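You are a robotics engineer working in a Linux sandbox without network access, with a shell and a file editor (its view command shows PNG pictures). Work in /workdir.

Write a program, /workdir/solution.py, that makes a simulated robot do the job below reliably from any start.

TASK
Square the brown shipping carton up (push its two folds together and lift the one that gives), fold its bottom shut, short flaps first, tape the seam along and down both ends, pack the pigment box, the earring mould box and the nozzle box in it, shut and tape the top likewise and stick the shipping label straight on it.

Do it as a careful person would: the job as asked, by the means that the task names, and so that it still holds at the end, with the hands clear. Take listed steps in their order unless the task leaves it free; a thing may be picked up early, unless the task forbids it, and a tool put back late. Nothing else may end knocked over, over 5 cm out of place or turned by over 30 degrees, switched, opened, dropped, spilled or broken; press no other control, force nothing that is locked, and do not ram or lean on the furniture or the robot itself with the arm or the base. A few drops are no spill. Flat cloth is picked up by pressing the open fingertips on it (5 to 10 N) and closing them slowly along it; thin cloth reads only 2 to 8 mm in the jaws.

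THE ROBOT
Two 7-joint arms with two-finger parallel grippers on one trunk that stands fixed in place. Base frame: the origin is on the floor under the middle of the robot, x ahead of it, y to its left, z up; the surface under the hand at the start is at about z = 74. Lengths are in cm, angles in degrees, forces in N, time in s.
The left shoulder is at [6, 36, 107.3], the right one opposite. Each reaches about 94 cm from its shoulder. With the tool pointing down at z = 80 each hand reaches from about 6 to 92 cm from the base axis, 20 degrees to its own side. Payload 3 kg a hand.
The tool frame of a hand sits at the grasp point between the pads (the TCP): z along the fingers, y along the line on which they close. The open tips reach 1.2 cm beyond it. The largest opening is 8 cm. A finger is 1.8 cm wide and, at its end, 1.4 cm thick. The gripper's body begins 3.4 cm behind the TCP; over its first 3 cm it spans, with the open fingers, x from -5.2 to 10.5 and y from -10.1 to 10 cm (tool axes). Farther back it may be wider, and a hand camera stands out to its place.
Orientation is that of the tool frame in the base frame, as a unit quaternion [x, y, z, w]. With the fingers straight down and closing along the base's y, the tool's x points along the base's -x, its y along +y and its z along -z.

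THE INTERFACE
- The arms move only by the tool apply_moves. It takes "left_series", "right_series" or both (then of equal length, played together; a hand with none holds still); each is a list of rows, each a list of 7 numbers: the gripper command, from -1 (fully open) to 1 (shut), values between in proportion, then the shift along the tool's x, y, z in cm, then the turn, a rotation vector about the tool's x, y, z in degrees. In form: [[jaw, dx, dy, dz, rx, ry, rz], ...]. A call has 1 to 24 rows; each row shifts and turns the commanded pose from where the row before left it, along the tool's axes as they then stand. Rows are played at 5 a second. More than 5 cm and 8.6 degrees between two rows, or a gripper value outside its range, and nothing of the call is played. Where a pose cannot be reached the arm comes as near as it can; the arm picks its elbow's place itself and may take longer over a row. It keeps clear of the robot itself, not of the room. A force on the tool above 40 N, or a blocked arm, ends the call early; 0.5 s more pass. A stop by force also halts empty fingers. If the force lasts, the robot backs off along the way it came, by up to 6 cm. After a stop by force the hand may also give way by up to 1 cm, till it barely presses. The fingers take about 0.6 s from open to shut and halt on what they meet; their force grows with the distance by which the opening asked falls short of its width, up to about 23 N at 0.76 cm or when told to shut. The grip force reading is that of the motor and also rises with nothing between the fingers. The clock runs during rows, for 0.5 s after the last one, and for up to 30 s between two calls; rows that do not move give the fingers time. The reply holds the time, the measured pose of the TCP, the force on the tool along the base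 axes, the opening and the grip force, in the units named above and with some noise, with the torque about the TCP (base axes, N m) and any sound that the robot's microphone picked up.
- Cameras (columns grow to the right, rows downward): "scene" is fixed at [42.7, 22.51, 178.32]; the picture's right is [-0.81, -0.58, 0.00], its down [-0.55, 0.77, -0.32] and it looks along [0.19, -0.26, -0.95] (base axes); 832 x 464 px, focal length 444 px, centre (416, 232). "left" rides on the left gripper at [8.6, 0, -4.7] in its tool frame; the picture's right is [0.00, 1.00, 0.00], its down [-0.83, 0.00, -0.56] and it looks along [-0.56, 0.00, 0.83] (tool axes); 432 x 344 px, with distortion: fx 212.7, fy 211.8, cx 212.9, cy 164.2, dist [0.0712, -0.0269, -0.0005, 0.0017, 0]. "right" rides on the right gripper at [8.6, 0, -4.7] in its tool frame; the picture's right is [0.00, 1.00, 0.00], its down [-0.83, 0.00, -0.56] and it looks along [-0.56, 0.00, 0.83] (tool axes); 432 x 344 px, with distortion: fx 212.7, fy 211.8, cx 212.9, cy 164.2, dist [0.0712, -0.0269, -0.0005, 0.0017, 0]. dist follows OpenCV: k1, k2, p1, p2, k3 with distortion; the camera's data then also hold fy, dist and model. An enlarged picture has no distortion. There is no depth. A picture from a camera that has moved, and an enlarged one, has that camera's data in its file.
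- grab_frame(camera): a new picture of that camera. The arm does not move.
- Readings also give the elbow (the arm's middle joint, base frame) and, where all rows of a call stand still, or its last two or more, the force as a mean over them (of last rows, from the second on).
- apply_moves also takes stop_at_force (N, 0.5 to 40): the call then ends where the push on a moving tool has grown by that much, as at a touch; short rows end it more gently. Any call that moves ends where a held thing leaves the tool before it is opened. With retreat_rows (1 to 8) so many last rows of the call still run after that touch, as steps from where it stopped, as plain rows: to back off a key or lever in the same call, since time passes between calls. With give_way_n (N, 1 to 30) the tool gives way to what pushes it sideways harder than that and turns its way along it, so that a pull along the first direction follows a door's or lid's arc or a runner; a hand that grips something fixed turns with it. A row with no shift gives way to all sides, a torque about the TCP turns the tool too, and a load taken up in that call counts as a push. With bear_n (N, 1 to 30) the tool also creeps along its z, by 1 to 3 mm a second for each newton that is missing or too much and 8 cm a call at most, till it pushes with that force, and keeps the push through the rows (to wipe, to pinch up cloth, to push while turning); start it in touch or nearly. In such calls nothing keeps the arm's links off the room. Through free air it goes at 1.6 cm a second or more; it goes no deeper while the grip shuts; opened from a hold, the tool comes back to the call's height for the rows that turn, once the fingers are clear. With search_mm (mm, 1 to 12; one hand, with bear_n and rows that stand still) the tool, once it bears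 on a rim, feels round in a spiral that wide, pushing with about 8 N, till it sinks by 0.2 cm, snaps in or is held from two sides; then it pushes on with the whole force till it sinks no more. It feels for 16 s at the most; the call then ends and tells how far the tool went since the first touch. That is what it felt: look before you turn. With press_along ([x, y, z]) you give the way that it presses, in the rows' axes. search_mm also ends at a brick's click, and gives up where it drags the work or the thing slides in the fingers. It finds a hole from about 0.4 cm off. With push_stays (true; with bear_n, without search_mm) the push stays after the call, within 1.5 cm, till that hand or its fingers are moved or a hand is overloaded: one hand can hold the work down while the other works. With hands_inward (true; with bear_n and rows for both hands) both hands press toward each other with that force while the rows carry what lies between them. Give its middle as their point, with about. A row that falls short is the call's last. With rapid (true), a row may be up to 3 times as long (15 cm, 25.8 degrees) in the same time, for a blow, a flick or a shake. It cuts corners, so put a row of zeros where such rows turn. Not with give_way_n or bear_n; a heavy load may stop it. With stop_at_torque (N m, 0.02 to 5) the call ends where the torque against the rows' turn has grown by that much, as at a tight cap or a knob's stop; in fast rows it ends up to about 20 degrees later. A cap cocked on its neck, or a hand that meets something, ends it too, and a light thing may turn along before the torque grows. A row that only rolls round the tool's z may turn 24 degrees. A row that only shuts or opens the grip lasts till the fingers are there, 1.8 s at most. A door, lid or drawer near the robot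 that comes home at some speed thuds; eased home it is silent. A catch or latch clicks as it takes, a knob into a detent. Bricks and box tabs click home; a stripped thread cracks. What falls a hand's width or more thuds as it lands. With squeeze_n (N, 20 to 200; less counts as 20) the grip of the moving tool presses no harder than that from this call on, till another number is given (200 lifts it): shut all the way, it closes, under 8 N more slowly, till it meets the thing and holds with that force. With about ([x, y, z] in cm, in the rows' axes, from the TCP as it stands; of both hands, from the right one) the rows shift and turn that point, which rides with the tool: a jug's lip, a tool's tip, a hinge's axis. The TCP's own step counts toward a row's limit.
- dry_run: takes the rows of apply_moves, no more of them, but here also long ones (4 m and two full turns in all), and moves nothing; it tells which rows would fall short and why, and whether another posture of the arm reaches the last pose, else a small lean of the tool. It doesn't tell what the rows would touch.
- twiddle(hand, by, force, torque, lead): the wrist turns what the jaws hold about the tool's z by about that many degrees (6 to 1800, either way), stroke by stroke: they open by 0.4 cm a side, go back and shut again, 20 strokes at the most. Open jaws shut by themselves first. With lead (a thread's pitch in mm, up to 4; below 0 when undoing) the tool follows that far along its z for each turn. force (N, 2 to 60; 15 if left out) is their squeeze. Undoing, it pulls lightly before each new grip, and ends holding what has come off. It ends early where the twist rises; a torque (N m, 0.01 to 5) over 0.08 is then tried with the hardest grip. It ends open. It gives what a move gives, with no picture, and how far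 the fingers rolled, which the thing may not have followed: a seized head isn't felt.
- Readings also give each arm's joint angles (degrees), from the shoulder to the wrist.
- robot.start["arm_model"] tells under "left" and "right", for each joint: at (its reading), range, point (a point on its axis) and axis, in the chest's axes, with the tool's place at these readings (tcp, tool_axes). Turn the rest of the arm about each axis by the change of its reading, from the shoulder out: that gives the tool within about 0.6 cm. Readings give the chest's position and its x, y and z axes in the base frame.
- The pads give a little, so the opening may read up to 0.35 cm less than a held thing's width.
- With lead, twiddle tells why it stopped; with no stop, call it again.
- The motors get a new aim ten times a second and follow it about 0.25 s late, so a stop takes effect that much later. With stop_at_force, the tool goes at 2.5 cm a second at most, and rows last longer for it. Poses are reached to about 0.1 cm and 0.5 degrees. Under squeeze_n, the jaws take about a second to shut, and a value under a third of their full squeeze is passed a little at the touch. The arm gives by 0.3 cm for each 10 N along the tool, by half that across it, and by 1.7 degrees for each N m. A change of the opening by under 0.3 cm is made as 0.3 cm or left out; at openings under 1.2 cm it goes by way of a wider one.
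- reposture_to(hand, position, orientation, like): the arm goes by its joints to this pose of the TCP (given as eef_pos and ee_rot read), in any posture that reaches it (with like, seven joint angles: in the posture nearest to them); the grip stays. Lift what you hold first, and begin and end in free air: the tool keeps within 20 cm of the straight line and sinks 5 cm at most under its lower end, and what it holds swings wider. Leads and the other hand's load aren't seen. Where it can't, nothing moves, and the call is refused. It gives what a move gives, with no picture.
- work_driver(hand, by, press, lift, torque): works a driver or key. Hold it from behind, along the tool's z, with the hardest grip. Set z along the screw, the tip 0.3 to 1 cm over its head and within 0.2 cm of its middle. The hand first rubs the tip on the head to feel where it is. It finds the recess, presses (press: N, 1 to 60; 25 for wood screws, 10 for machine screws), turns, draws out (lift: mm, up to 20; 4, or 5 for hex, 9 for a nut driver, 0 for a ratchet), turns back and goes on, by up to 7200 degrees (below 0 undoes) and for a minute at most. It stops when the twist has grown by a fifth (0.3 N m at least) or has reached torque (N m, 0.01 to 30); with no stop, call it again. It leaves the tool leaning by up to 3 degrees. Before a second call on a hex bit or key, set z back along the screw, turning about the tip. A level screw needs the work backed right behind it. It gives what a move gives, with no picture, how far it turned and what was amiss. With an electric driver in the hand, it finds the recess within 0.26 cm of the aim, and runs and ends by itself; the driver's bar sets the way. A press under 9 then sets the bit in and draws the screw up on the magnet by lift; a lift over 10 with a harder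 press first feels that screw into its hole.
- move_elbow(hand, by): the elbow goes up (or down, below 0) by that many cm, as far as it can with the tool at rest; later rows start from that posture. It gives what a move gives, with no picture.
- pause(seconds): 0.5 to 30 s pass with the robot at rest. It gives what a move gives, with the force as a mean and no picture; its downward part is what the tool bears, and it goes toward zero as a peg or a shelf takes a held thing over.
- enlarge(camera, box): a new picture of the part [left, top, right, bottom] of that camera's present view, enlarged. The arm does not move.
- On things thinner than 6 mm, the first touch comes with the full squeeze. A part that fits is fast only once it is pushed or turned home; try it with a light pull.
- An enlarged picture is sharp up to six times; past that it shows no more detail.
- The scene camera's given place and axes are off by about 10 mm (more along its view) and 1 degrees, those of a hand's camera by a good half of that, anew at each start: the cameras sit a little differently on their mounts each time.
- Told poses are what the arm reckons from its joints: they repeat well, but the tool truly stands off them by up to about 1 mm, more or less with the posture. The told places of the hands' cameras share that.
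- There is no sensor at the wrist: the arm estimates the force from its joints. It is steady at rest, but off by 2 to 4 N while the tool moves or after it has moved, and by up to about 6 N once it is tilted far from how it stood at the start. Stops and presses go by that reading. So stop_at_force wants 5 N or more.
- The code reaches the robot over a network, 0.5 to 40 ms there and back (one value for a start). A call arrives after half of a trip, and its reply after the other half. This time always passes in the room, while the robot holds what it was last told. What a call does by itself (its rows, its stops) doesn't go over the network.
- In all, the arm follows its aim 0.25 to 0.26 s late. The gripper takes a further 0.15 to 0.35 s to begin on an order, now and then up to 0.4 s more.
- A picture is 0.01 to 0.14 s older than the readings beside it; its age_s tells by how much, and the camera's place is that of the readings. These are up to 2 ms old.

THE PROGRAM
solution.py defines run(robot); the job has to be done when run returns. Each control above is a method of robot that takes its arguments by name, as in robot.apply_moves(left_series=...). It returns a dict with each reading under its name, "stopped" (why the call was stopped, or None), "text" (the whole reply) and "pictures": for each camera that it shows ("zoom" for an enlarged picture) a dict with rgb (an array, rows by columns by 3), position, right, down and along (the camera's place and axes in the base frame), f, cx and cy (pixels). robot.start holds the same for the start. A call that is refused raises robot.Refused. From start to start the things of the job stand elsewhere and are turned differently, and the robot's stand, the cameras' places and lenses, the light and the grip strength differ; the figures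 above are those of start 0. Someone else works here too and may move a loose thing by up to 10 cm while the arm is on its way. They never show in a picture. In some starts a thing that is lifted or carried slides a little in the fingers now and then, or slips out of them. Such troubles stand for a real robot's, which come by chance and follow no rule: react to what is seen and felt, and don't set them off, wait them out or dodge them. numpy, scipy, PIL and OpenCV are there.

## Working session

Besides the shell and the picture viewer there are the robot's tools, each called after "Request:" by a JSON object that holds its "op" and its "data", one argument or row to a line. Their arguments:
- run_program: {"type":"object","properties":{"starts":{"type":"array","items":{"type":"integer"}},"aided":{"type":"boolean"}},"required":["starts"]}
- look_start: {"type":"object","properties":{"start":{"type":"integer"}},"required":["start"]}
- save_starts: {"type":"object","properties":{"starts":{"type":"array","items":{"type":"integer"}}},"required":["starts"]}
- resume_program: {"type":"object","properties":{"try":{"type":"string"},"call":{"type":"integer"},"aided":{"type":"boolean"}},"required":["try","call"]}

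Start 0 reads:
time_s: 0.0
left_eef_pos: [49.06, 20.2, 104.07]
left_ee_rot: [0.001, 1.0, 0.0, -0.001]
left_ft_force: [0.0, 0.0, 0.0]
left_wrist_torque: [0.0, 0.0, 0.0]
left_finger_gap: 7.99
left_gripper_force: 0.1
left_joint angles: [13.5, -13.2, 6.5, 137.9, 1.8, 55.3, 18.7]
left_elbow: [6.51, 34.89, 139.9]
right_eef_pos: [56.98, -27.99, 98.24]
right_ee_rot: [0.0, 1.0, 0.0, 0.0]
right_ft_force: [0.0, 0.0, 0.0]
right_wrist_torque: [0.0, 0.0, 0.0]
right_finger_gap: 7.99
right_gripper_force: 0.0
right_joint angles: [5.3, 1.2, 3.7, 131.2, -0.1, 47.6, 9.1]
right_elbow: [14.81, -34.71, 138.69]
chest position: [-0.02, 0.0, 107.29]
chest axes: [[1.0, -0.0002, 0.0], [0.0002, 1.0, 0.0], [0.0, 0.0, 1.0]]
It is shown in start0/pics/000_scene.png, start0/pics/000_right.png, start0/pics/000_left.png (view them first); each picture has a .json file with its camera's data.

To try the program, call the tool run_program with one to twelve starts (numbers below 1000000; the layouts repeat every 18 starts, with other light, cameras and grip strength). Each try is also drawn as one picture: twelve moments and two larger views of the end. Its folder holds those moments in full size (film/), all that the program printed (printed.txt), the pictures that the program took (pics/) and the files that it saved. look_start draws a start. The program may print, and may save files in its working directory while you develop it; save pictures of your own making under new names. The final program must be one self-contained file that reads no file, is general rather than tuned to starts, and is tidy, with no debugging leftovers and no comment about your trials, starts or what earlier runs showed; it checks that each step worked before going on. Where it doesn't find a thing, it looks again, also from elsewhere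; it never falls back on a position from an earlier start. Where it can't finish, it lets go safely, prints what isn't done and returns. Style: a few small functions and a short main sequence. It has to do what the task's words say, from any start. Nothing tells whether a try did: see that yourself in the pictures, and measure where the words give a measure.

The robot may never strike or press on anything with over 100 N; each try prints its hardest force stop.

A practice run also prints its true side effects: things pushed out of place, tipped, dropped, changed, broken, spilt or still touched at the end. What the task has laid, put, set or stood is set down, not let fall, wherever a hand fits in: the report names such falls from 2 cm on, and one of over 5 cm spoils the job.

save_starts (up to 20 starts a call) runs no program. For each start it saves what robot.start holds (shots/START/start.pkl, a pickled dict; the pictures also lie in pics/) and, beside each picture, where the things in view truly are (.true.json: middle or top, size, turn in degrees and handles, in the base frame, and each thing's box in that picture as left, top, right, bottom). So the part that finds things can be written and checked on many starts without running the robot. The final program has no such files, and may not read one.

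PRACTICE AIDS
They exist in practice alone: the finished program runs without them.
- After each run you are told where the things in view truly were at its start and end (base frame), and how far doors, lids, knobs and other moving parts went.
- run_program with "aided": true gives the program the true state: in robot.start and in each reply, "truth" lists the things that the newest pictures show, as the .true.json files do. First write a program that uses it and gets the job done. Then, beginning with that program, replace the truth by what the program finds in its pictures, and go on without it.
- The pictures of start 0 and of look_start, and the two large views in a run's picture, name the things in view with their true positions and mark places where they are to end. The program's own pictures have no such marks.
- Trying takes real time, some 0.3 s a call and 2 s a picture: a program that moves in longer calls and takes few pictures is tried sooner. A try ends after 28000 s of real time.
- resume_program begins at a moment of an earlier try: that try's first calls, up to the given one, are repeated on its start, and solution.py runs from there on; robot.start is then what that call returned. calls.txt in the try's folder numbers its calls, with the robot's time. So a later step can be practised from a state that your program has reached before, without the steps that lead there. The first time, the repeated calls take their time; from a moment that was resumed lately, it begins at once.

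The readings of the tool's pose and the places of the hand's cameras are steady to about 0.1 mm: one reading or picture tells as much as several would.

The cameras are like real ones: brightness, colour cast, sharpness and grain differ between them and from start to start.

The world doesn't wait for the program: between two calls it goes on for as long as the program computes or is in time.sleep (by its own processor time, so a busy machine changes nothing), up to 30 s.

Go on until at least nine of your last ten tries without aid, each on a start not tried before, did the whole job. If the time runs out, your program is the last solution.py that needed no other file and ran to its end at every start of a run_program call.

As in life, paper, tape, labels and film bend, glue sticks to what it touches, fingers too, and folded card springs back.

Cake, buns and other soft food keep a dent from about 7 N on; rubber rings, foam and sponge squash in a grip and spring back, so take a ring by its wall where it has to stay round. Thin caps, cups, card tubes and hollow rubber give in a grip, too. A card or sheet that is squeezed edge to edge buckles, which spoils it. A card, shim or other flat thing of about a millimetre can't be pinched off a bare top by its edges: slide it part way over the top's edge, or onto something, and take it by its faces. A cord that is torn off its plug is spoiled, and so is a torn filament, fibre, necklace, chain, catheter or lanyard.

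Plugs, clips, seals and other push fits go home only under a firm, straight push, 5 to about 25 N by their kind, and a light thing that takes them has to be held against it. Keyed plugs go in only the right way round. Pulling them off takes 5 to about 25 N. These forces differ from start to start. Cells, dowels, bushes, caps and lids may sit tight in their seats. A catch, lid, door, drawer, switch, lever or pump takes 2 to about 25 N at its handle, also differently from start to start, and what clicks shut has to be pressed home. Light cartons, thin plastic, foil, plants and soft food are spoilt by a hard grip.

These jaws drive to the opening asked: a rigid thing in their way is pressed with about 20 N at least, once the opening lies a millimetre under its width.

```bash
cd /workdir; ls -laR . | head -50; cat start0/pics/*.json; nproc; free -g; python3 -V
```

```text
.:
total 16
drwxr-xr-x  4 agent agent 4096 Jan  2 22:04 .
drwxr-xr-x 22 root  root  4096 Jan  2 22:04 ..
drwxr-xr-x  2 agent agent 4096 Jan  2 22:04 pics
drwxr-xr-x  3 agent agent 4096 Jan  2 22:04 start0

./pics:
total 8
drwxr-xr-x 2 agent agent 4096 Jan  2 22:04 .
drwxr-xr-x 4 agent agent 4096 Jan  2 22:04 ..

./start0:
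total 12
drwxr-xr-x 3 agent agent 4096 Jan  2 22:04 .
drwxr-xr-x 4 agent agent 4096 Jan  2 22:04 ..
drwxr-xr-x 2 agent agent 4096 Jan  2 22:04 pics

./start0/pics:
total 1108
drwxr-xr-x 2 agent agent   4096 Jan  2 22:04 .
drwxr-xr-x 3 agent agent   4096 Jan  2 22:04 ..
-rw-r--r-- 1 agent agent    272 Jan  1  1970 000_left.json
-rw-r--r-- 1 agent agent 236879 Jan  1  1970 000_left.png
-rw-r--r-- 1 agent agent    274 Jan  1  1970 000_right.json
-rw-r--r-- 1 agent agent 213749 Jan  1  1970 000_right.png
-rw-r--r-- 1 agent agent    195 Jan  1  1970 000_scene.json
-rw-r--r-- 1 agent agent 657669 Jan  1  1970 000_scene.png
{"position": [40.64, 20.28, 108.84], "right": [0.002, 1.0, 0.0007], "down": [0.8282, -0.0021, 0.5605], "along": [0.5605, -0.0005, -0.8283], "f": 212.7, "cx": 212.9, "cy": 164.2, "fy": 211.8, "dist": [0.0712, -0.0269, -0.0005, 0.0017, 0], "model": "radial", "age_s": 0.051}{"position": [48.36, -27.94, 102.97], "right": [0.0008, 1.0, 0.0002], "down": [0.8273, -0.0009, 0.5617], "along": [0.5617, -0.0002, -0.8273], "f": 212.7, "cx": 212.9, "cy": 164.2, "fy": 211.8, "dist": [0.0712, -0.0269, -0.0005, 0.0017, 0], "model": "radial", "age_s": 0.028}{"position": [42.7, 22.51, 178.32], "right": [-0.8111, -0.585, 0.0], "down": [-0.5547, 0.7691, -0.3174], "along": [0.1857, -0.2574, -0.9483], "f": 443.9, "cx": 416.0, "cy": 232.0, "age_s": 0.047}2
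               total        used        free      shared  buff/cache   available
Mem:               3           0           3           0           0           3
Swap:              0           0           0
Python 3.13.15
```

View /workdir/start0/pics/000_scene.png

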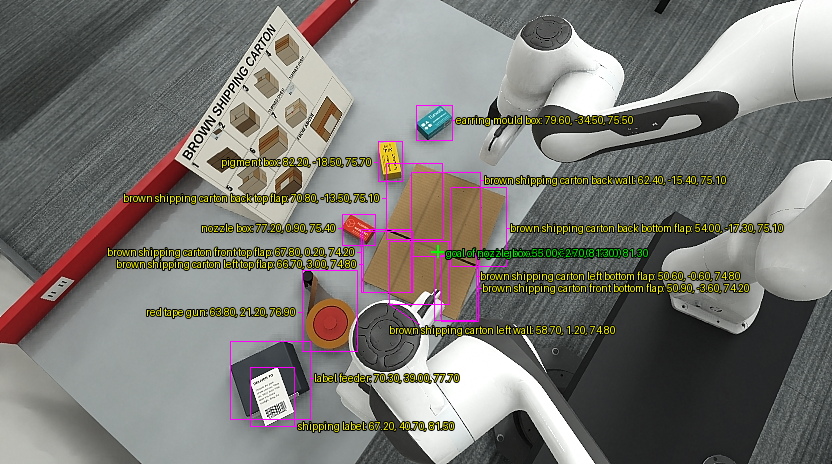

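View /workdir/start0/pics/000_left.png

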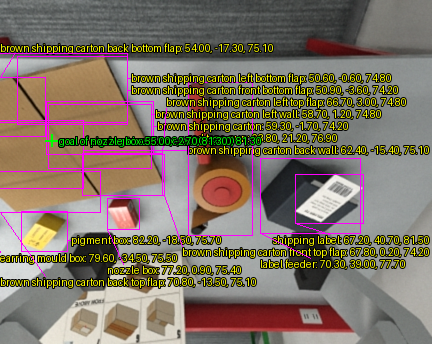

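View /workdir/start0/pics/000_right.png

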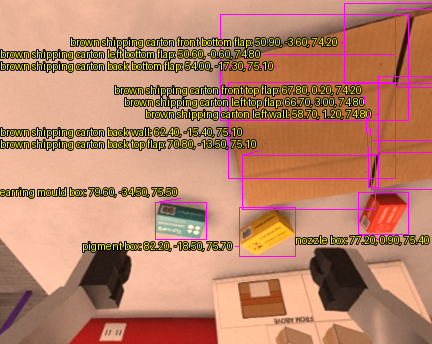

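Request:
{"op": "save_starts", "data": {
  "starts": [0,1,2,3,4,5,6,7,8,9,10,11,12,13,14,15,16,17]
}}

```text
shots/0: start.pkl, pics/000_scene.true.json, pics/000_right.true.json, pics/000_left.true.json
shots/1: start.pkl, pics/000_scene.true.json, pics/000_right.true.json, pics/000_left.true.json
shots/2: start.pkl, pics/000_scene.true.json, pics/000_right.true.json, pics/000_left.true.json
shots/3: start.pkl, pics/000_scene.true.json, pics/000_right.true.json, pics/000_left.true.json
shots/4: start.pkl, pics/000_scene.true.json, pics/000_right.true.json, pics/000_left.true.json
shots/5: start.pkl, pics/000_scene.true.json, pics/000_right.true.json, pics/000_left.true.json
shots/6: start.pkl, pics/000_scene.true.json, pics/000_right.true.json, pics/000_left.true.json
shots/7: start.pkl, pics/000_scene.true.json, pics/000_right.true.json, pics/000_left.true.json
shots/8: start.pkl, pics/000_scene.true.json, pics/000_right.true.json, pics/000_left.true.json
shots/9: start.pkl, pics/000_scene.true.json, pics/000_right.true.json, pics/000_left.true.json
shots/10: start.pkl, pics/000_scene.true.json, pics/000_right.true.json, pics/000_left.true.json
shots/11: start.pkl, pics/000_scene.true.json, pics/000_right.true.json, pics/000_left.true.json
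shots/12: start.pkl, pics/000_scene.true.json, pics/000_right.true.json, pics/000_left.true.json
shots/13: start.pkl, pics/000_scene.true.json, pics/000_right.true.json, pics/000_left.true.json
shots/14: start.pkl, pics/000_scene.true.json, pics/000_right.true.json, pics/000_left.true.json
shots/15: start.pkl, pics/000_scene.true.json, pics/000_right.true.json, pics/000_left.true.json
shots/16: start.pkl, pics/000_scene.true.json, pics/000_right.true.json, pics/000_left.true.json
shots/17: start.pkl, pics/000_scene.true.json, pics/000_right.true.json, pics/000_left.true.json
```

```bash
cd /workdir; ls -R shots/0; cat shots/0/pics/000_scene.true.json; python3 -c "
import pickle
s=pickle.load(open('shots/0/start.pkl','rb'))
for k,v in s.items():
    if k!='pictures': print(k, v)
    else:
        for c,p in v.items(): print(c,{a:(b if a!='rgb' else b.shape) for a,b in p.items()})
"
```

```text
shots/0:
pics
start.pkl

shots/0/pics:
000_left.json
000_left.png
000_left.true.json
000_right.json
000_right.png
000_right.true.json
000_scene.json
000_scene.png
000_scene.true.json
{"time_s": 0.0, "things": [{"name": "brown shipping carton", "centre": [59.3, -1.7, 74.2], "size": [20.0, 10.1, 0.4], "yaw": -77.0, "tilt": 0, "foot_top_z": [74.0, 74.3]}, {"name": "pigment box", "centre": [82.2, -18.5, 75.7], "size": [9.0, 4.5, 3.5], "yaw": 136.0, "tilt": 0, "foot_top_z": [74.0, 77.5], "box": [378, 141, 402, 181]}, {"name": "brown shipping carton inside", "top": [55.0, -2.7, 81.3], "size": [18.8, 12.8], "yaw": -77.0}, {"name": "earring mould box", "centre": [79.6, -34.5, 75.5], "size": [8.5, 4.8, 3.0], "yaw": -104.0, "tilt": 0, "foot_top_z": [74.0, 77.0], "box": [416, 105, 452, 140]}, {"name": "nozzle box", "centre": [77.2, 0.9, 75.4], "size": [7.0, 4.0, 2.8], "yaw": -175.0, "tilt":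 0, "foot_top_z": [74.0, 76.8], "box": [342, 214, 375, 245]}, {"name": "shipping label", "centre": [67.2, 40.7, 81.5], "size": [6.0, 9.5, 0.0], "yaw": -118.0, "tilt": 0, "foot_top_z": [81.4, 81.6], "box": [250, 367, 294, 426]}, {"name": "brown shipping carton back bottom flap", "centre": [54.0, -17.3, 75.1], "handles": [[52.0, -21.0, 75.1]], "moves": "turns", "axis": [0.22, -0.98, 0.0], "pivot": [57.5, -16.5, 75.1], "now": 0.0, "shut_open": [90.0, 0.0], "box": [451, 187, 506, 266]}, {"name": "brown shipping carton back wall", "centre": [62.4, -15.4, 75.1], "moves": "turns", "axis": [-0.98, -0.22, 0.0], "pivot": [64.6, -25.1, 74.9], "now": 178.0, "shut_open": [90.0, 0.0], "box": [411, 172, 480, 256]}, {"name": "brown shipping carton back top flap", "centre": [70.8, -13.5, 75.1], "handles": [[73.5, -12.9, 75.1]], "moves": "turns", "axis": [-0.22, 0.98, 0.0], "pivot": [67.3, -14.3, 75.1], "now": 0.0, "shut_open": [90.0, 0.0], "box": [386, 163, 442, 239]}, {"name": "red tape gun", "centre": [63.8, 21.2, 76.9], "size": [30.7, 12.5, 5.8], "yaw": 4.0, "tilt": 0, "foot_top_z": [74.0, 79.8], "handles": [[54.6, 18.7, 76.9]], "box": [302, 270, 357, 351]}, {"name": "brown shipping carton front bottom flap", "centre": [50.9, -3.6, 74.2], "handles": [[47.5, -1.1, 74.2]], "moves": "turns", "axis": [-0.22, 0.98, 0.0], "pivot": [54.4, -2.8, 74.2], "now": 0.0, "shut_open": [90.0, 0.0], "box": [441, 255, 478, 321]}, {"name": "brown shipping carton left bottom flap", "centre": [50.6, -0.6, 74.8], "handles": [[48.5, -3.4, 74.9]], "moves": "turns", "axis": [0.22, -0.97, 0.03], "pivot": [54.1, 0.2, 74.8], "now": 0.0, "shut_open": [90.0, 0.0], "box": [434, 256, 476, 320]}, {"name": "brown shipping carton left wall", "centre": [58.7, 1.2, 74.8], "moves": "turns", "axis": [-0.98, -0.22, 0.0], "pivot":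 [60.2, -5.6, 74.9], "now": 2.0, "shut_open": [90.0, 0.0], "box": [389, 241, 449, 304]}, {"name": "brown shipping carton left top flap", "centre": [66.7, 3.0, 74.8], "handles": [[69.4, 3.6, 74.8]], "moves": "turns", "axis": [-0.22, 0.97, -0.03], "pivot": [63.2, 2.2, 74.8], "now": 0.0, "shut_open": [90.0, 0.0], "box": [363, 231, 412, 292]}, {"name": "brown shipping carton front top flap", "centre": [67.8, 0.2, 74.2], "handles": [[70.4, 0.8, 74.2]], "moves": "turns", "axis": [0.22, -0.98, 0.0], "pivot": [64.3, -0.6, 74.2], "now": 0.0, "shut_open": [90.0, 0.0], "box": [361, 229, 411, 292]}, {"name": "label feeder", "centre": [70.3, 39.0, 77.7], "size": [12.0, 11.8, 7.5], "yaw": -118.0, "tilt": 0, "foot_top_z": [74.0, 81.5], "box": [230, 341, 310, 419]}]}stopped None
text time_s: 0.0
left_eef_pos: [49.06, 20.2, 104.07]
left_ee_rot: [0.001, 1.0, 0.0, -0.001]
left_ft_force: [0.0, 0.0, 0.0]
left_wrist_torque: [0.0, 0.0, 0.0]
left_finger_gap: 7.99
left_gripper_force: 0.1
left_joint angles: [13.5, -13.2, 6.5, 137.9, 1.8, 55.3, 18.7]
left_elbow: [6.51, 34.89, 139.9]
right_eef_pos: [56.98, -27.99, 98.24]
right_ee_rot: [0.0, 1.0, 0.0, 0.0]
right_ft_force: [0.0, 0.0, 0.0]
right_wrist_torque: [0.0, 0.0, 0.0]
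right_finger_gap: 7.99
right_gripper_force: 0.0
right_joint angles: [5.3, 1.2, 3.7, 131.2, -0.1, 47.6, 9.1]
right_elbow: [14.81, -34.71, 138.69]
chest position: [-0.02, 0.0, 107.29]
chest axes: [[1.0, -0.0002, 0.0], [0.0002, 1.0, 0.0], [0.0, 0.0, 1.0]]
time_s 0.0
left_eef_pos [49.06, 20.2, 104.07]
left_ee_rot [0.001, 1.0, 0.0, -0.001]
left_ft_force [0.0, 0.0, 0.0]
left_wrist_torque [0.0, 0.0, 0.0]
left_finger_gap 7.99
left_gripper_force 0.1
left_joint angles [13.5, -13.2, 6.5, 137.9, 1.8, 55.3, 18.7]
left_elbow [6.51, 34.89, 139.9]
right_eef_pos [56.98, -27.99, 98.24]
right_ee_rot [0.0, 1.0, 0.0, 0.0]
right_ft_force [0.0, 0.0, 0.0]
right_wrist_torque [0.0, 0.0, 0.0]
right_finger_gap 7.99
right_gripper_force 0.0
right_joint angles [5.3, 1.2, 3.7, 131.2, -0.1, 47.6, 9.1]
right_elbow [14.81, -34.71, 138.69]
chest position [-0.02, 0.0, 107.29]
chest axes [[1.0, -0.0002, 0.0], [0.0002, 1.0, 0.0], [0.0, 0.0, 1.0]]
scene {'position': array([ 42.7 ,  22.51, 178.32]), 'right': array([-0.8111, -0.585 ,  0.    ]), 'down': array([-0.5547,  0.7691, -0.3174]), 'along': array([ 0.1857, -0.2574, -0.9483]), 'f': 443.9, 'cx': 416.0, 'cy': 232.0, 'age_s': 0.047, 'rgb': (464, 832, 3)}
right {'position': array([ 48.36, -27.94, 102.97]), 'right': array([8.e-04, 1.e+00, 2.e-04]), 'down': array([ 0.8273, -0.0009,  0.5617]), 'along': array([ 5.617e-01, -2.000e-04, -8.273e-01]), 'f': 212.7, 'cx': 212.9, 'cy': 164.2, 'fy': 211.8, 'dist': array([ 0.0712, -0.0269, -0.0005,  0.0017,  0.    ]), 'model': 'radial', 'age_s': 0.028, 'rgb': (344, 432, 3)}
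left {'position': array([ 40.64,  20.28, 108.84]), 'right': array([2.e-03, 1.e+00, 7.e-04]), 'down': array([ 0.8282, -0.0021,  0.5605]), 'along': array([ 5.605e-01, -5.000e-04, -8.283e-01]), 'f': 212.7, 'cx': 212.9, 'cy': 164.2, 'fy': 211.8, 'dist': array([ 0.0712, -0.0269, -0.0005,  0.0017,  0.    ]), 'model': 'radial', 'age_s': 0.051, 'rgb': (344, 432, 3)}
arm_model {'left': {'at': [13.48, -13.19, 6.46, 137.94, 1.79, 55.28, 18.69], 'range': [[-164.0, 164.0], [-99.0, 99.0], [-164.0, 164.0], [6.0, 174.0], [-164.0, 164.0], [-33.0, 179.0], [-209.0, 119.0]], 'point': [[6.0, 36.0, 0.0], [6.0, 36.0, 0.0], [-1.01, 37.68, 30.77], [6.53, 34.92, 32.64], [40.76, 23.03, 17.48], [40.76, 23.03, 17.48], [49.08, 20.2, 6.76]], 'axis': [[0.0, 0.0, -1.0], [0.2332, 0.9724, 0.0], [0.2219, -0.0532, -0.9736], [0.3382, 0.9407, 0.0257], [-0.7773, 0.2639, 0.571], [0.3215, 0.9469, 0.0], [0.0017, -0.0005, 1.0]], 'slides': [False, False, False, False, False, False, False], 'tcp': [49.06, 20.21, -3.24], 'tool_axes': [[-1.0, 0.0011, 0.0017], [0.0011, 1.0, 0.0005], [-0.0017, 0.0005, -1.0]]}, 'right': {'at': [5.3, 1.16, 3.67, 131.22, -0.13, 47.62, 9.05], 'range': [[-164.0, 164.0], [-99.0, 99.0], [-164.0, 164.0], [6.0, 174.0], [-164.0, 164.0], [-33.0, 179.0], [-209.0, 119.0]], 'point': [[6.0, -36.0, 0.0], [6.0, -36.0, 0.0], [6.64, -35.94, 31.59], [14.78, -34.66, 31.43], [48.29, -29.34, 11.64], [48.29, -29.34, 11.64], [56.99, -27.96, 0.94]], 'axis': [[0.0, 0.0, 1.0], [-0.0923, 0.9957, 0.0], [0.0202, 0.0019, 0.9998], [-0.1558, 0.9878, 0.0013], [0.7296, 0.1159, -0.674], [-0.1573, 0.9876, -0.0004], [0.0, -0.0004, -1.0]], 'slides': [False, False, False, False, False, False, False], 'tcp': [56.99, -27.97, -9.06], 'tool_axes': [[-1.0, 0.0001, 0.0], [0.0001, 1.0, -0.0004], [0.0, -0.0004, -1.0]]}}
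```

View /workdir/shots/0/pics/000_scene.png

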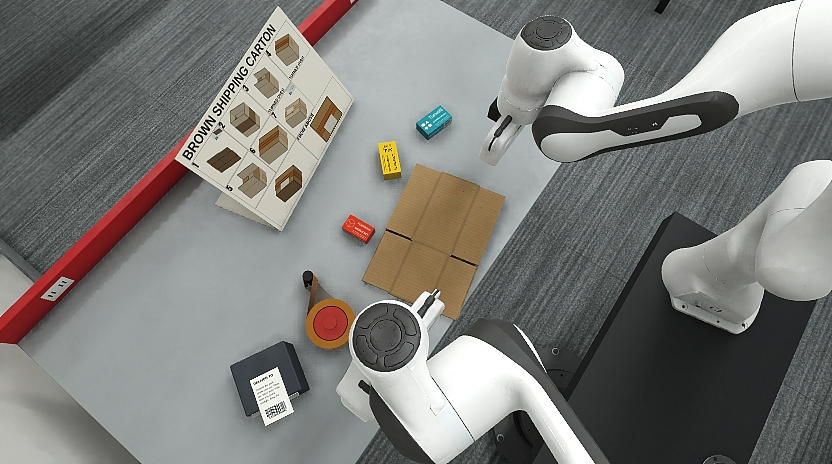

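```bash
cd /workdir; python3 -c "
import json,pickle
for i in range(18):
    print('== start',i)
    s=pickle.load(open(f'shots/{i}/start.pkl','rb'))
    print(' L',s['left_eef_pos'],s['left_ee_rot'],'R',s['right_eef_pos'],s['right_ee_rot'],'chest',s['chest position'], 'cam',s['pictures']['scene']['position'],s['pictures']['scene']['f'], s['arm_model']['left']['point'][0])
    seen={}
    for c in ['scene','left','right']:
        for t in json.load(open(f'shots/{i}/pics/000_{c}.true.json'))['things']:
            seen[t['name']]=t
    for n,t in seen.items():
        if 'flap' in n or 'wall' in n: continue
        print('  ',n,{k:v for k,v in t.items() if k not in('name','box','tilt')})
"
python3 -c "
from PIL import Image
for k in range(3):
    im=Image.new('RGB',(832*2,464*3))
    for j in range(6):
        im.paste(Image.open(f'/workdir/shots/{k*6+j}/pics/000_scene.png'),((j%2)*832,(j//2)*464))
    im.save(f'/workdir/pics/m{k}.png')
"
```

```text
== start 0
 L [49.06, 20.2, 104.07] [0.001, 1.0, 0.0, -0.001] R [56.98, -27.99, 98.24] [0.0, 1.0, 0.0, 0.0] chest [-0.02, 0.0, 107.29] cam [ 42.7   22.51 178.32] 443.9 [6.0, 36.0, 0.0]
   brown shipping carton {'centre': [59.3, -1.7, 74.2], 'size': [20.0, 10.1, 0.4], 'yaw': -77.0, 'foot_top_z': [74.0, 74.3]}
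   pigment box {'centre': [82.2, -18.5, 75.7], 'size': [9.0, 4.5, 3.5], 'yaw': 136.0, 'foot_top_z': [74.0, 77.5]}
   brown shipping carton inside {'top': [55.0, -2.7, 81.3], 'size': [18.8, 12.8], 'yaw': -77.0}
   earring mould box {'centre': [79.6, -34.5, 75.5], 'size': [8.5, 4.8, 3.0], 'yaw': -104.0, 'foot_top_z': [74.0, 77.0]}
   nozzle box {'centre': [77.2, 0.9, 75.4], 'size': [7.0, 4.0, 2.8], 'yaw': -175.0, 'foot_top_z': [74.0, 76.8]}
   shipping label {'centre': [67.2, 40.7, 81.5], 'size': [6.0, 9.5, 0.0], 'yaw': -118.0, 'foot_top_z': [81.4, 81.6]}
   red tape gun {'centre': [63.8, 21.2, 76.9], 'size': [30.7, 12.5, 5.8], 'yaw': 4.0, 'foot_top_z': [74.0, 79.8], 'handles': [[54.6, 18.7, 76.9]]}
   label feeder {'centre': [70.3, 39.0, 77.7], 'size': [12.0, 11.8, 7.5], 'yaw': -118.0, 'foot_top_z': [74.0, 81.5]}
== start 1
 L [54.53, 3.77, 103.42] [0.001, 1.0, 0.0, 0.0] R [45.27, -34.25, 101.61] [0.0, 1.0, 0.0, 0.0] chest [-0.0, -0.0, 107.31] cam [  9.96  -4.7  173.86] 525.7 [6.0, 36.0, 0.0]
   pigment box {'centre': [60.6, -15.7, 75.7], 'size': [9.0, 4.5, 3.5], 'yaw': -90.0, 'foot_top_z': [74.0, 77.5]}
   brown shipping carton inside {'top': [31.6, -18.5, 81.3], 'size': [18.8, 12.8], 'yaw': -73.0}
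   earring mould box {'centre': [62.2, -27.9, 75.5], 'size': [8.5, 4.8, 3.0], 'yaw': -140.0, 'foot_top_z': [74.0, 77.0]}
   nozzle box {'centre': [56.8, -7.1, 75.4], 'size': [7.0, 4.0, 2.8], 'yaw': -175.0, 'foot_top_z': [74.0, 76.8]}
   shipping label {'centre': [39.1, 32.7, 81.5], 'size': [6.0, 9.5, 0.0], 'yaw': -78.0, 'foot_top_z': [81.4, 81.6]}
   red tape gun {'centre': [44.1, 11.6, 76.9], 'size': [30.7, 12.5, 5.8], 'yaw': -4.0, 'foot_top_z': [74.0, 79.8], 'handles': [[34.7, 10.6, 76.9]]}
   leaflet {'centre': [79.0, -15.9, 87.3], 'size': [42.0, 19.3, 26.5], 'yaw': -91.0, 'foot_top_z': [74.0, 100.5]}
   label feeder {'centre': [42.6, 33.5, 77.7], 'size': [12.0, 11.8, 7.5], 'yaw': -78.0, 'foot_top_z': [74.0, 81.5]}
== start 2
 L [51.05, 17.38, 98.01] [-0.001, 1.0, 0.0, 0.0] R [51.81, -30.85, 107.26] [0.0, 1.0, 0.0, 0.0] chest [-0.0, 0.01, 107.31] cam [ 29.56  18.13 177.37] 575.7 [6.0, 36.0, 0.0]
   brown shipping carton {'centre': [53.4, -7.5, 74.2], 'size': [20.0, 10.1, 0.4], 'yaw': -101.0, 'foot_top_z': [74.0, 74.3]}
   pigment box {'centre': [73.8, -23.8, 75.7], 'size': [9.0, 4.5, 3.5], 'yaw': 79.0, 'foot_top_z': [74.0, 77.5]}
   brown shipping carton inside {'top': [49.0, -6.6, 81.3], 'size': [18.8, 12.8], 'yaw': -101.0}
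   earring mould box {'centre': [62.1, -42.8, 75.5], 'size': [8.5, 4.8, 3.0], 'yaw': 155.0, 'foot_top_z': [74.0, 77.0]}
   nozzle box {'centre': [72.6, -8.6, 75.4], 'size': [7.0, 4.0, 2.8], 'yaw': 115.0, 'foot_top_z': [74.0, 76.8]}
   shipping label {'centre': [57.3, 35.4, 81.5], 'size': [6.0, 9.5, 0.0], 'yaw': -102.0, 'foot_top_z': [81.4, 81.6]}
   red tape gun {'centre': [60.6, 17.7, 76.9], 'size': [30.7, 12.5, 5.8], 'yaw': -5.0, 'foot_top_z': [74.0, 79.8], 'handles': [[51.2, 16.8, 76.9]]}
   label feeder {'centre': [60.8, 34.7, 77.7], 'size': [12.0, 11.8, 7.5], 'yaw': -102.0, 'foot_top_z': [74.0, 81.5]}
== start 3
 L [60.7, 11.04, 102.34] [0.001, 1.0, 0.0, 0.001] R [51.76, -31.54, 99.52] [0.001, 1.0, 0.0, 0.001] chest [-0.02, 0.01, 107.31] cam [ 37.72  10.04 172.58] 583.3 [6.0, 36.0, 0.0]
   brown shipping carton {'centre': [64.0, -23.5, 74.2], 'size': [20.0, 10.1, 0.4], 'yaw': -89.0, 'foot_top_z': [74.0, 74.3]}
   pigment box {'centre': [70.0, -4.1, 75.7], 'size': [9.0, 4.5, 3.5], 'yaw': -62.0, 'foot_top_z': [74.0, 77.5]}
   brown shipping carton inside {'top': [59.5, -23.5, 81.3], 'size': [18.8, 12.8], 'yaw': -89.0}
   earring mould box {'centre': [82.7, -19.2, 75.5], 'size': [8.5, 4.8, 3.0], 'yaw': -104.0, 'foot_top_z': [74.0, 77.0]}
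   nozzle box {'centre': [81.4, -3.9, 75.4], 'size': [7.0, 4.0, 2.8], 'yaw': 135.0, 'foot_top_z': [74.0, 76.8]}
   shipping label {'centre': [67.3, 27.6, 81.5], 'size': [6.0, 9.5, 0.0], 'yaw': -86.0, 'foot_top_z': [81.4, 81.6]}
   red tape gun {'centre': [68.9, 10.8, 76.9], 'size': [30.7, 12.5, 5.8], 'yaw': -7.0, 'foot_top_z': [74.0, 79.8], 'handles': [[59.4, 10.2, 76.9]]}
   label feeder {'centre': [70.8, 27.9, 77.7], 'size': [12.0, 11.8, 7.5], 'yaw': -86.0, 'foot_top_z': [74.0, 81.5]}
== start 4
 L [50.52, 10.61, 99.33] [0.0, 1.0, -0.001, 0.001] R [54.78, -30.85, 97.92] [0.002, 1.0, 0.001, 0.001] chest [0.0, 0.01, 107.31] cam [ 41.27   4.6  181.07] 526.2 [6.0, 36.0, 0.0]
   brown shipping carton {'centre': [58.5, -15.3, 74.2], 'size': [20.0, 10.1, 0.4], 'yaw': -77.0, 'foot_top_z': [74.0, 74.3]}
   pigment box {'centre': [83.0, -12.2, 75.7], 'size': [9.0, 4.5, 3.5], 'yaw': 79.0, 'foot_top_z': [74.0, 77.5]}
   brown shipping carton inside {'top': [54.2, -16.3, 81.3], 'size': [18.8, 12.8], 'yaw': -77.0}
   earring mould box {'centre': [85.4, -32.0, 75.5], 'size': [8.5, 4.8, 3.0], 'yaw': -9.0, 'foot_top_z': [74.0, 77.0]}
   nozzle box {'centre': [79.3, -2.0, 75.4], 'size': [7.0, 4.0, 2.8], 'yaw': -169.0, 'foot_top_z': [74.0, 76.8]}
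   shipping label {'centre': [66.6, 38.1, 81.5], 'size': [6.0, 9.5, 0.0], 'yaw': -64.0, 'foot_top_z': [81.4, 81.6]}
   red tape gun {'centre': [68.0, 17.7, 76.9], 'size': [30.7, 12.5, 5.8], 'yaw': -4.0, 'foot_top_z': [74.0, 79.8], 'handles': [[58.5, 16.6, 76.9]]}
   label feeder {'centre': [69.8, 39.6, 77.7], 'size': [12.0, 11.8, 7.5], 'yaw': -64.0, 'foot_top_z': [74.0, 81.5]}
== start 5
 L [62.46, 10.5, 106.21] [0.0, 1.0, 0.0, 0.0] R [43.91, -34.29, 107.13] [0.0, 1.0, 0.0, 0.0] chest [0.0, 0.0, 107.3] cam [ 28.49   4.73 178.55] 578.8 [6.0, 36.0, 0.0]
   brown shipping carton {'centre': [61.3, -16.0, 74.2], 'size': [20.0, 10.1, 0.4], 'yaw': -76.0, 'foot_top_z': [74.0, 74.3]}
   pigment box {'centre': [81.1, -18.5, 75.7], 'size': [9.0, 4.5, 3.5], 'yaw': 82.0, 'foot_top_z': [74.0, 77.5]}
   brown shipping carton inside {'top': [57.0, -17.0, 81.3], 'size': [18.8, 12.8], 'yaw': -76.0}
   earring mould box {'centre': [82.5, -31.8, 75.5], 'size': [8.5, 4.8, 3.0], 'yaw': -84.0, 'foot_top_z': [74.0, 77.0]}
   nozzle box {'centre': [86.0, -8.7, 75.4], 'size': [7.0, 4.0, 2.8], 'yaw': -23.0, 'foot_top_z': [74.0, 76.8]}
   shipping label {'centre': [68.2, 28.4, 81.5], 'size': [6.0, 9.5, 0.0], 'yaw': -77.0, 'foot_top_z': [81.4, 81.6]}
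   red tape gun {'centre': [73.7, 10.9, 76.9], 'size': [30.7, 12.5, 5.8], 'yaw': -7.0, 'foot_top_z': [74.0, 79.8], 'handles': [[64.2, 10.3, 76.9]]}
   label feeder {'centre': [71.7, 29.2, 77.7], 'size': [12.0, 11.8, 7.5], 'yaw': -77.0, 'foot_top_z': [74.0, 81.5]}
== start 6
 L [61.27, 4.09, 103.12] [-0.001, 1.0, 0.0, 0.0] R [51.59, -36.76, 98.85] [-0.001, 1.0, 0.0, 0.0] chest [-0.0, 0.02, 107.29] cam [ 54.23 -12.03 181.39] 506.1 [6.0, 36.0, 0.0]
   brown shipping carton {'centre': [67.1, -24.5, 74.2], 'size': [20.0, 10.1, 0.4], 'yaw': -100.0, 'foot_top_z': [74.0, 74.3]}
   pigment box {'centre': [92.9, -16.8, 75.7], 'size': [9.0, 4.5, 3.5], 'yaw': 113.0, 'foot_top_z': [74.0, 77.5]}
   brown shipping carton inside {'top': [62.7, -23.7, 81.3], 'size': [18.8, 12.8], 'yaw': -100.0}
   earring mould box {'centre': [82.7, -47.7, 75.5], 'size': [8.5, 4.8, 3.0], 'yaw': 158.0, 'foot_top_z': [74.0, 77.0]}
   nozzle box {'centre': [89.2, -30.9, 75.4], 'size': [7.0, 4.0, 2.8], 'yaw': 94.0, 'foot_top_z': [74.0, 76.8]}
   shipping label {'centre': [73.4, 26.5, 81.5], 'size': [6.0, 9.5, 0.0], 'yaw': -77.0, 'foot_top_z': [81.4, 81.6]}
   red tape gun {'centre': [79.6, 5.0, 76.9], 'size': [30.7, 12.5, 5.8], 'yaw': 4.0, 'foot_top_z': [74.0, 79.8], 'handles': [[70.4, 2.7, 76.9]]}
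   label feeder {'centre': [76.8, 27.3, 77.7], 'size': [12.0, 11.8, 7.5], 'yaw': -77.0, 'foot_top_z': [74.0, 81.5]}
== start 7
 L [54.37, 20.66, 99.75] [0.0, 1.0, 0.0, 0.0] R [47.48, -26.09, 98.33] [0.0, 1.0, 0.0, 0.0] chest [0.02, 0.0, 107.3] cam [ 27.4   -0.73 211.42] 637.4 [6.0, 36.0, 0.0]
   brown shipping carton {'centre': [57.5, -6.6, 74.2], 'size': [20.0, 10.1, 0.4], 'yaw': -101.0, 'foot_top_z': [74.0, 74.3]}
   pigment box {'centre': [75.8, -23.2, 75.7], 'size': [9.0, 4.5, 3.5], 'yaw': -108.0, 'foot_top_z': [74.0, 77.5]}
   brown shipping carton inside {'top': [53.1, -5.8, 81.3], 'size': [18.8, 12.8], 'yaw': -101.0}
   earring mould box {'centre': [78.5, 4.5, 75.5], 'size': [8.5, 4.8, 3.0], 'yaw': 92.0, 'foot_top_z': [74.0, 77.0]}
   nozzle box {'centre': [71.0, 7.0, 75.4], 'size': [7.0, 4.0, 2.8], 'yaw': 94.0, 'foot_top_z': [74.0, 76.8]}
   shipping label {'centre': [53.4, 37.3, 81.5], 'size': [6.0, 9.5, 0.0], 'yaw': -53.0, 'foot_top_z': [81.4, 81.6]}
   red tape gun {'centre': [60.4, 18.7, 76.9], 'size': [30.7, 12.5, 5.8], 'yaw': 1.0, 'foot_top_z': [74.0, 79.8], 'handles': [[51.1, 16.7, 76.9]]}
   label feeder {'centre': [56.2, 39.5, 77.7], 'size': [12.0, 11.8, 7.5], 'yaw': -53.0, 'foot_top_z': [74.0, 81.5]}
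== start 8
 L [54.21, 12.2, 108.22] [0.0, 1.0, 0.0, 0.0] R [44.04, -30.44, 98.45] [0.0, 1.0, 0.0, 0.0] chest [0.01, -0.0, 107.32] cam [ 45.64 -16.   175.11] 391.5 [6.0, 36.0, 0.0]
   brown shipping carton {'centre': [55.5, -12.9, 74.2], 'size': [20.0, 10.1, 0.4], 'yaw': -75.0, 'foot_top_z': [74.0, 74.3]}
   pigment box {'centre': [78.2, -14.3, 75.7], 'size': [9.0, 4.5, 3.5], 'yaw': 167.0, 'foot_top_z': [74.0, 77.5]}
   brown shipping carton inside {'top': [51.2, -14.0, 81.3], 'size': [18.8, 12.8], 'yaw': -75.0}
   earring mould box {'centre': [79.1, -26.1, 75.5], 'size': [8.5, 4.8, 3.0], 'yaw': 27.0, 'foot_top_z': [74.0, 77.0]}
   nozzle box {'centre': [77.2, -4.6, 75.4], 'size': [7.0, 4.0, 2.8], 'yaw': 70.0, 'foot_top_z': [74.0, 76.8]}
   shipping label {'centre': [55.2, 27.7, 81.5], 'size': [6.0, 9.5, 0.0], 'yaw': -58.0, 'foot_top_z': [81.4, 81.6]}
   red tape gun {'centre': [61.5, 11.3, 76.9], 'size': [30.7, 12.5, 5.8], 'yaw': 4.0, 'foot_top_z': [74.0, 79.8], 'handles': [[52.3, 8.9, 76.9]]}
   label feeder {'centre': [58.2, 29.6, 77.7], 'size': [12.0, 11.8, 7.5], 'yaw': -58.0, 'foot_top_z': [74.0, 81.5]}
== start 9
 L [51.87, 12.37, 99.1] [-0.002, 1.0, -0.001, -0.002] R [57.83, -38.47, 101.49] [0.0, 1.0, 0.0, 0.0] chest [0.02, -0.0, 107.3] cam [ 32.62   9.82 172.23] 457.9 [6.0, 36.0, 0.0]
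   brown shipping carton {'centre': [57.6, -15.4, 74.2], 'size': [20.0, 10.1, 0.4], 'yaw': -102.0, 'foot_top_z': [74.0, 74.3]}
   pigment box {'centre': [77.0, -17.8, 75.7], 'size': [9.0, 4.5, 3.5], 'yaw': 151.0, 'foot_top_z': [74.0, 77.5]}
   brown shipping carton inside {'top': [53.3, -14.5, 81.3], 'size': [18.8, 12.8], 'yaw': -102.0}
   earring mould box {'centre': [80.8, -5.9, 75.5], 'size': [8.5, 4.8, 3.0], 'yaw': -179.0, 'foot_top_z': [74.0, 77.0]}
   nozzle box {'centre': [68.3, 0.8, 75.4], 'size': [7.0, 4.0, 2.8], 'yaw': 156.0, 'foot_top_z': [74.0, 76.8]}
   shipping label {'centre': [49.6, 31.8, 81.5], 'size': [6.0, 9.5, 0.0], 'yaw': -83.0, 'foot_top_z': [81.4, 81.6]}
   red tape gun {'centre': [63.4, 14.9, 76.9], 'size': [30.7, 12.5, 5.8], 'yaw': 0.0, 'foot_top_z': [74.0, 79.8], 'handles': [[54.1, 13.2, 76.9]]}
   label feeder {'centre': [53.1, 32.2, 77.7], 'size': [12.0, 11.8, 7.5], 'yaw': -83.0, 'foot_top_z': [74.0, 81.5]}
== start 10
 L [47.85, 8.06, 101.49] [0.0, 1.0, 0.0, 0.0] R [47.19, -38.15, 107.3] [-0.001, 1.0, 0.0, 0.0] chest [0.01, 0.01, 107.33] cam [ 16.98  14.3  209.01] 637.4 [6.0, 36.0, 0.0]
   brown shipping carton {'centre': [52.1, -30.2, 74.2], 'size': [20.0, 10.1, 0.4], 'yaw': -55.0, 'foot_top_z': [74.0, 74.3]}
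   pigment box {'centre': [58.7, -9.2, 75.7], 'size': [9.0, 4.5, 3.5], 'yaw': 148.0, 'foot_top_z': [74.0, 77.5]}
   brown shipping carton inside {'top': [48.5, -32.8, 81.3], 'size': [18.8, 12.8], 'yaw': -55.0}
   earring mould box {'centre': [75.1, -18.8, 75.5], 'size': [8.5, 4.8, 3.0], 'yaw': 60.0, 'foot_top_z': [74.0, 77.0]}
   nozzle box {'centre': [71.9, -3.8, 75.4], 'size': [7.0, 4.0, 2.8], 'yaw': 155.0, 'foot_top_z': [74.0, 76.8]}
   shipping label {'centre': [58.4, 27.6, 81.5], 'size': [6.0, 9.5, 0.0], 'yaw': -94.0, 'foot_top_z': [81.4, 81.6]}
   red tape gun {'centre': [56.9, 11.0, 76.9], 'size': [30.7, 12.5, 5.8], 'yaw': -2.0, 'foot_top_z': [74.0, 79.8], 'handles': [[47.6, 9.5, 76.9]]}
   label feeder {'centre': [62.0, 27.4, 77.7], 'size': [12.0, 11.8, 7.5], 'yaw': -94.0, 'foot_top_z': [74.0, 81.5]}
== start 11
 L [64.88, 14.94, 101.08] [0.0, 1.0, 0.0, 0.0] R [49.29, -31.79, 107.11] [0.001, 1.0, 0.0, 0.0] chest [-0.01, -0.0, 107.31] cam [ 40.78   6.19 180.75] 511.0 [6.0, 36.0, 0.0]
   brown shipping carton {'centre': [57.2, -11.0, 74.2], 'size': [20.0, 10.1, 0.4], 'yaw': -97.0, 'foot_top_z': [74.0, 74.3]}
   pigment box {'centre': [76.7, -22.2, 75.7], 'size': [9.0, 4.5, 3.5], 'yaw': -69.0, 'foot_top_z': [74.0, 77.5]}
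   brown shipping carton inside {'top': [52.7, -10.5, 81.3], 'size': [18.8, 12.8], 'yaw': -97.0}
   earring mould box {'centre': [76.1, -34.2, 75.5], 'size': [8.5, 4.8, 3.0], 'yaw': -130.0, 'foot_top_z': [74.0, 77.0]}
   nozzle box {'centre': [79.0, -3.1, 75.4], 'size': [7.0, 4.0, 2.8], 'yaw': -31.0, 'foot_top_z': [74.0, 76.8]}
   shipping label {'centre': [67.0, 37.0, 81.5], 'size': [6.0, 9.5, 0.0], 'yaw': -117.0, 'foot_top_z': [81.4, 81.6]}
   red tape gun {'centre': [61.5, 15.8, 76.9], 'size': [30.7, 12.5, 5.8], 'yaw': 8.0, 'foot_top_z': [74.0, 79.8], 'handles': [[52.5, 12.7, 76.9]]}
   label feeder {'centre': [70.2, 35.4, 77.7], 'size': [12.0, 11.8, 7.5], 'yaw': -117.0, 'foot_top_z': [74.0, 81.5]}
== start 12
 L [64.5, 14.02, 105.98] [0.001, 1.0, 0.0, 0.0] R [48.88, -24.99, 104.25] [0.0, 1.0, 0.0, 0.0] chest [-0.0, 0.01, 107.3] cam [ 37.56   8.08 176.73] 514.5 [6.0, 36.0, 0.0]
   brown shipping carton {'centre': [52.0, -11.1, 74.2], 'size': [20.0, 10.1, 0.4], 'yaw': -86.0, 'foot_top_z': [74.0, 74.3]}
   pigment box {'centre': [77.6, -11.7, 75.7], 'size': [9.0, 4.5, 3.5], 'yaw': 134.0, 'foot_top_z': [74.0, 77.5]}
   brown shipping carton inside {'top': [47.6, -11.4, 81.3], 'size': [18.8, 12.8], 'yaw': -86.0}
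   earring mould box {'centre': [72.0, -26.5, 75.5], 'size': [8.5, 4.8, 3.0], 'yaw': 59.0, 'foot_top_z': [74.0, 77.0]}
   nozzle box {'centre': [76.1, 0.5, 75.4], 'size': [7.0, 4.0, 2.8], 'yaw': 14.0, 'foot_top_z': [74.0, 76.8]}
   shipping label {'centre': [59.2, 32.5, 81.5], 'size': [6.0, 9.5, 0.0], 'yaw': -102.0, 'foot_top_z': [81.4, 81.6]}
   red tape gun {'centre': [60.5, 14.8, 76.9], 'size': [30.7, 12.5, 5.8], 'yaw': -8.0, 'foot_top_z': [74.0, 79.8], 'handles': [[51.0, 14.3, 76.9]]}
   label feeder {'centre': [62.6, 31.8, 77.7], 'size': [12.0, 11.8, 7.5], 'yaw': -102.0, 'foot_top_z': [74.0, 81.5]}
== start 13
 L [48.13, 6.02, 103.71] [0.0, 1.0, 0.0, 0.0] R [40.86, -36.31, 105.44] [0.001, 1.0, 0.001, 0.0] chest [-0.0, 0.0, 107.3] cam [ 38.49  -8.69 180.66] 472.5 [6.0, 36.0, 0.0]
   brown shipping carton {'centre': [54.6, -20.7, 74.2], 'size': [20.0, 10.1, 0.4], 'yaw': -66.0, 'foot_top_z': [74.0, 74.3]}
   pigment box {'centre': [79.3, -19.1, 75.7], 'size': [9.0, 4.5, 3.5], 'yaw': -82.0, 'foot_top_z': [74.0, 77.5]}
   brown shipping carton inside {'top': [50.5, -22.4, 81.3], 'size': [18.8, 12.8], 'yaw': -66.0}
   earring mould box {'centre': [79.3, -44.3, 75.5], 'size': [8.5, 4.8, 3.0], 'yaw': -103.0, 'foot_top_z': [74.0, 77.0]}
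   nozzle box {'centre': [67.6, -1.1, 75.4], 'size': [7.0, 4.0, 2.8], 'yaw': -71.0, 'foot_top_z': [74.0, 76.8]}
   shipping label {'centre': [60.4, 27.5, 81.5], 'size': [6.0, 9.5, 0.0], 'yaw': -71.0, 'foot_top_z': [81.4, 81.6]}
   red tape gun {'centre': [63.6, 12.7, 76.9], 'size': [30.7, 12.5, 5.8], 'yaw': -2.0, 'foot_top_z': [74.0, 79.8], 'handles': [[54.2, 11.4, 76.9]]}
   label feeder {'centre': [63.7, 28.7, 77.7], 'size': [12.0, 11.8, 7.5], 'yaw': -71.0, 'foot_top_z': [74.0, 81.5]}
== start 14
 L [47.82, 8.24, 106.29] [0.0, 1.0, 0.0, 0.0] R [52.3, -45.29, 102.58] [0.0, 1.0, 0.0, 0.0] chest [0.01, -0.01, 107.3] cam [ 39.16  -1.03 178.86] 579.1 [6.0, 36.0, 0.0]
   brown shipping carton {'centre': [63.2, -21.3, 74.2], 'size': [20.0, 10.1, 0.4], 'yaw': -108.0, 'foot_top_z': [74.0, 74.3]}
   pigment box {'centre': [82.6, -34.3, 75.7], 'size': [9.0, 4.5, 3.5], 'yaw': 45.0, 'foot_top_z': [74.0, 77.5]}
   brown shipping carton inside {'top': [58.9, -20.0, 81.3], 'size': [18.8, 12.8], 'yaw': -108.0}
   earring mould box {'centre': [77.8, -49.1, 75.5], 'size': [8.5, 4.8, 3.0], 'yaw': 125.0, 'foot_top_z': [74.0, 77.0]}
   nozzle box {'centre': [86.5, -12.1, 75.4], 'size': [7.0, 4.0, 2.8], 'yaw': -35.0, 'foot_top_z': [74.0, 76.8]}
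   shipping label {'centre': [71.4, 24.3, 81.5], 'size': [6.0, 9.5, 0.0], 'yaw': -67.0, 'foot_top_z': [81.4, 81.6]}
   red tape gun {'centre': [69.0, 6.6, 76.9], 'size': [30.7, 12.5, 5.8], 'yaw': 11.0, 'foot_top_z': [74.0, 79.8], 'handles': [[60.1, 3.2, 76.9]]}
== start 15
 L [56.53, 19.8, 105.02] [0.0, 1.0, 0.0, -0.001] R [64.6, -26.46, 105.32] [0.0, 1.0, 0.0, -0.001] chest [-0.0, 0.01, 107.29] cam [ 27.07   3.84 208.13] 637.4 [6.0, 36.0, 0.0]
   brown shipping carton {'centre': [53.9, -3.2, 74.2], 'size': [20.0, 10.1, 0.4], 'yaw': -112.0, 'foot_top_z': [74.0, 74.3]}
   pigment box {'centre': [74.2, -8.1, 75.7], 'size': [9.0, 4.5, 3.5], 'yaw': 24.0, 'foot_top_z': [74.0, 77.5]}
   brown shipping carton inside {'top': [49.8, -1.5, 81.3], 'size': [18.8, 12.8], 'yaw': -112.0}
   earring mould box {'centre': [69.7, -23.7, 75.5], 'size': [8.5, 4.8, 3.0], 'yaw': -65.0, 'foot_top_z': [74.0, 77.0]}
   nozzle box {'centre': [74.6, 4.0, 75.4], 'size': [7.0, 4.0, 2.8], 'yaw': -57.0, 'foot_top_z': [74.0, 76.8]}
   shipping label {'centre': [51.4, 38.6, 81.5], 'size': [6.0, 9.5, 0.0], 'yaw': -87.0, 'foot_top_z': [81.4, 81.6]}
   red tape gun {'centre': [65.0, 18.4, 76.9], 'size': [30.7, 12.5, 5.8], 'yaw': -4.0, 'foot_top_z': [74.0, 79.8], 'handles': [[55.5, 17.4, 76.9]]}
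   label feeder {'centre': [54.9, 38.7, 77.7], 'size': [12.0, 11.8, 7.5], 'yaw': -87.0, 'foot_top_z': [74.0, 81.5]}
== start 16
 L [63.37, 11.4, 104.8] [-0.001, 1.0, 0.0, 0.001] R [48.08, -41.79, 99.99] [0.0, 1.0, 0.0, 0.001] chest [0.01, -0.01, 107.3] cam [ 40.31  11.49 179.3 ] 516.4 [6.0, 36.0, 0.0]
   brown shipping carton {'centre': [59.6, -19.7, 74.2], 'size': [20.0, 10.1, 0.4], 'yaw': -96.0, 'foot_top_z': [74.0, 74.3]}
   pigment box {'centre': [82.0, -11.9, 75.7], 'size': [9.0, 4.5, 3.5], 'yaw': -19.0, 'foot_top_z': [74.0, 77.5]}
   brown shipping carton inside {'top': [55.2, -19.2, 81.3], 'size': [18.8, 12.8], 'yaw': -96.0}
   earring mould box {'centre': [79.8, -43.4, 75.5], 'size': [8.5, 4.8, 3.0], 'yaw': -178.0, 'foot_top_z': [74.0, 77.0]}
   nozzle box {'centre': [77.7, -31.3, 75.4], 'size': [7.0, 4.0, 2.8], 'yaw': 72.0, 'foot_top_z': [74.0, 76.8]}
   shipping label {'centre': [69.6, 27.0, 81.5], 'size': [6.0, 9.5, 0.0], 'yaw': -52.0, 'foot_top_z': [81.4, 81.6]}
   red tape gun {'centre': [65.5, 7.1, 76.9], 'size': [30.7, 12.5, 5.8], 'yaw': 3.0, 'foot_top_z': [74.0, 79.8], 'handles': [[56.2, 4.9, 76.9]]}
   label feeder {'centre': [72.4, 29.2, 77.7], 'size': [12.0, 11.8, 7.5], 'yaw': -52.0, 'foot_top_z': [74.0, 81.5]}
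== start 17
 L [51.09, 30.23, 106.84] [0.0, 1.0, 0.0, 0.0] R [61.06, -17.29, 104.86] [0.0, 1.0, 0.0, 0.0] chest [-0.0, -0.0, 107.3] cam [ 34.1   12.3  180.27] 547.5 [6.0, 36.0, 0.0]
   brown shipping carton {'centre': [44.0, 2.7, 74.2], 'size': [20.0, 10.1, 0.4], 'yaw': -83.0, 'foot_top_z': [74.0, 74.3]}
   pigment box {'centre': [69.3, -3.6, 75.7], 'size': [9.0, 4.5, 3.5], 'yaw': -138.0, 'foot_top_z': [74.0, 77.5]}
   brown shipping carton inside {'top': [39.6, 2.1, 81.3], 'size': [18.8, 12.8], 'yaw': -83.0}
   earring mould box {'centre': [67.7, -19.6, 75.5], 'size': [8.5, 4.8, 3.0], 'yaw': 143.0, 'foot_top_z': [74.0, 77.0]}
   nozzle box {'centre': [64.1, 10.1, 75.4], 'size': [7.0, 4.0, 2.8], 'yaw': 170.0, 'foot_top_z': [74.0, 76.8]}
   shipping label {'centre': [48.6, 42.5, 81.5], 'size': [6.0, 9.5, 0.0], 'yaw': -94.0, 'foot_top_z': [81.4, 81.6]}
   label feeder {'centre': [52.1, 42.3, 77.7], 'size': [12.0, 11.8, 7.5], 'yaw': -94.0, 'foot_top_z': [74.0, 81.5]}
   red tape gun {'centre': [59.4, 26.0, 76.9], 'size': [30.7, 12.5, 5.8], 'yaw': -5.0, 'foot_top_z': [74.0, 79.8], 'handles': [[49.9, 25.1, 76.9]]}
   leaflet {'centre': [88.5, -3.3, 87.3], 'size': [42.0, 19.3, 26.5], 'yaw': -85.0, 'foot_top_z': [74.0, 100.5]}
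```

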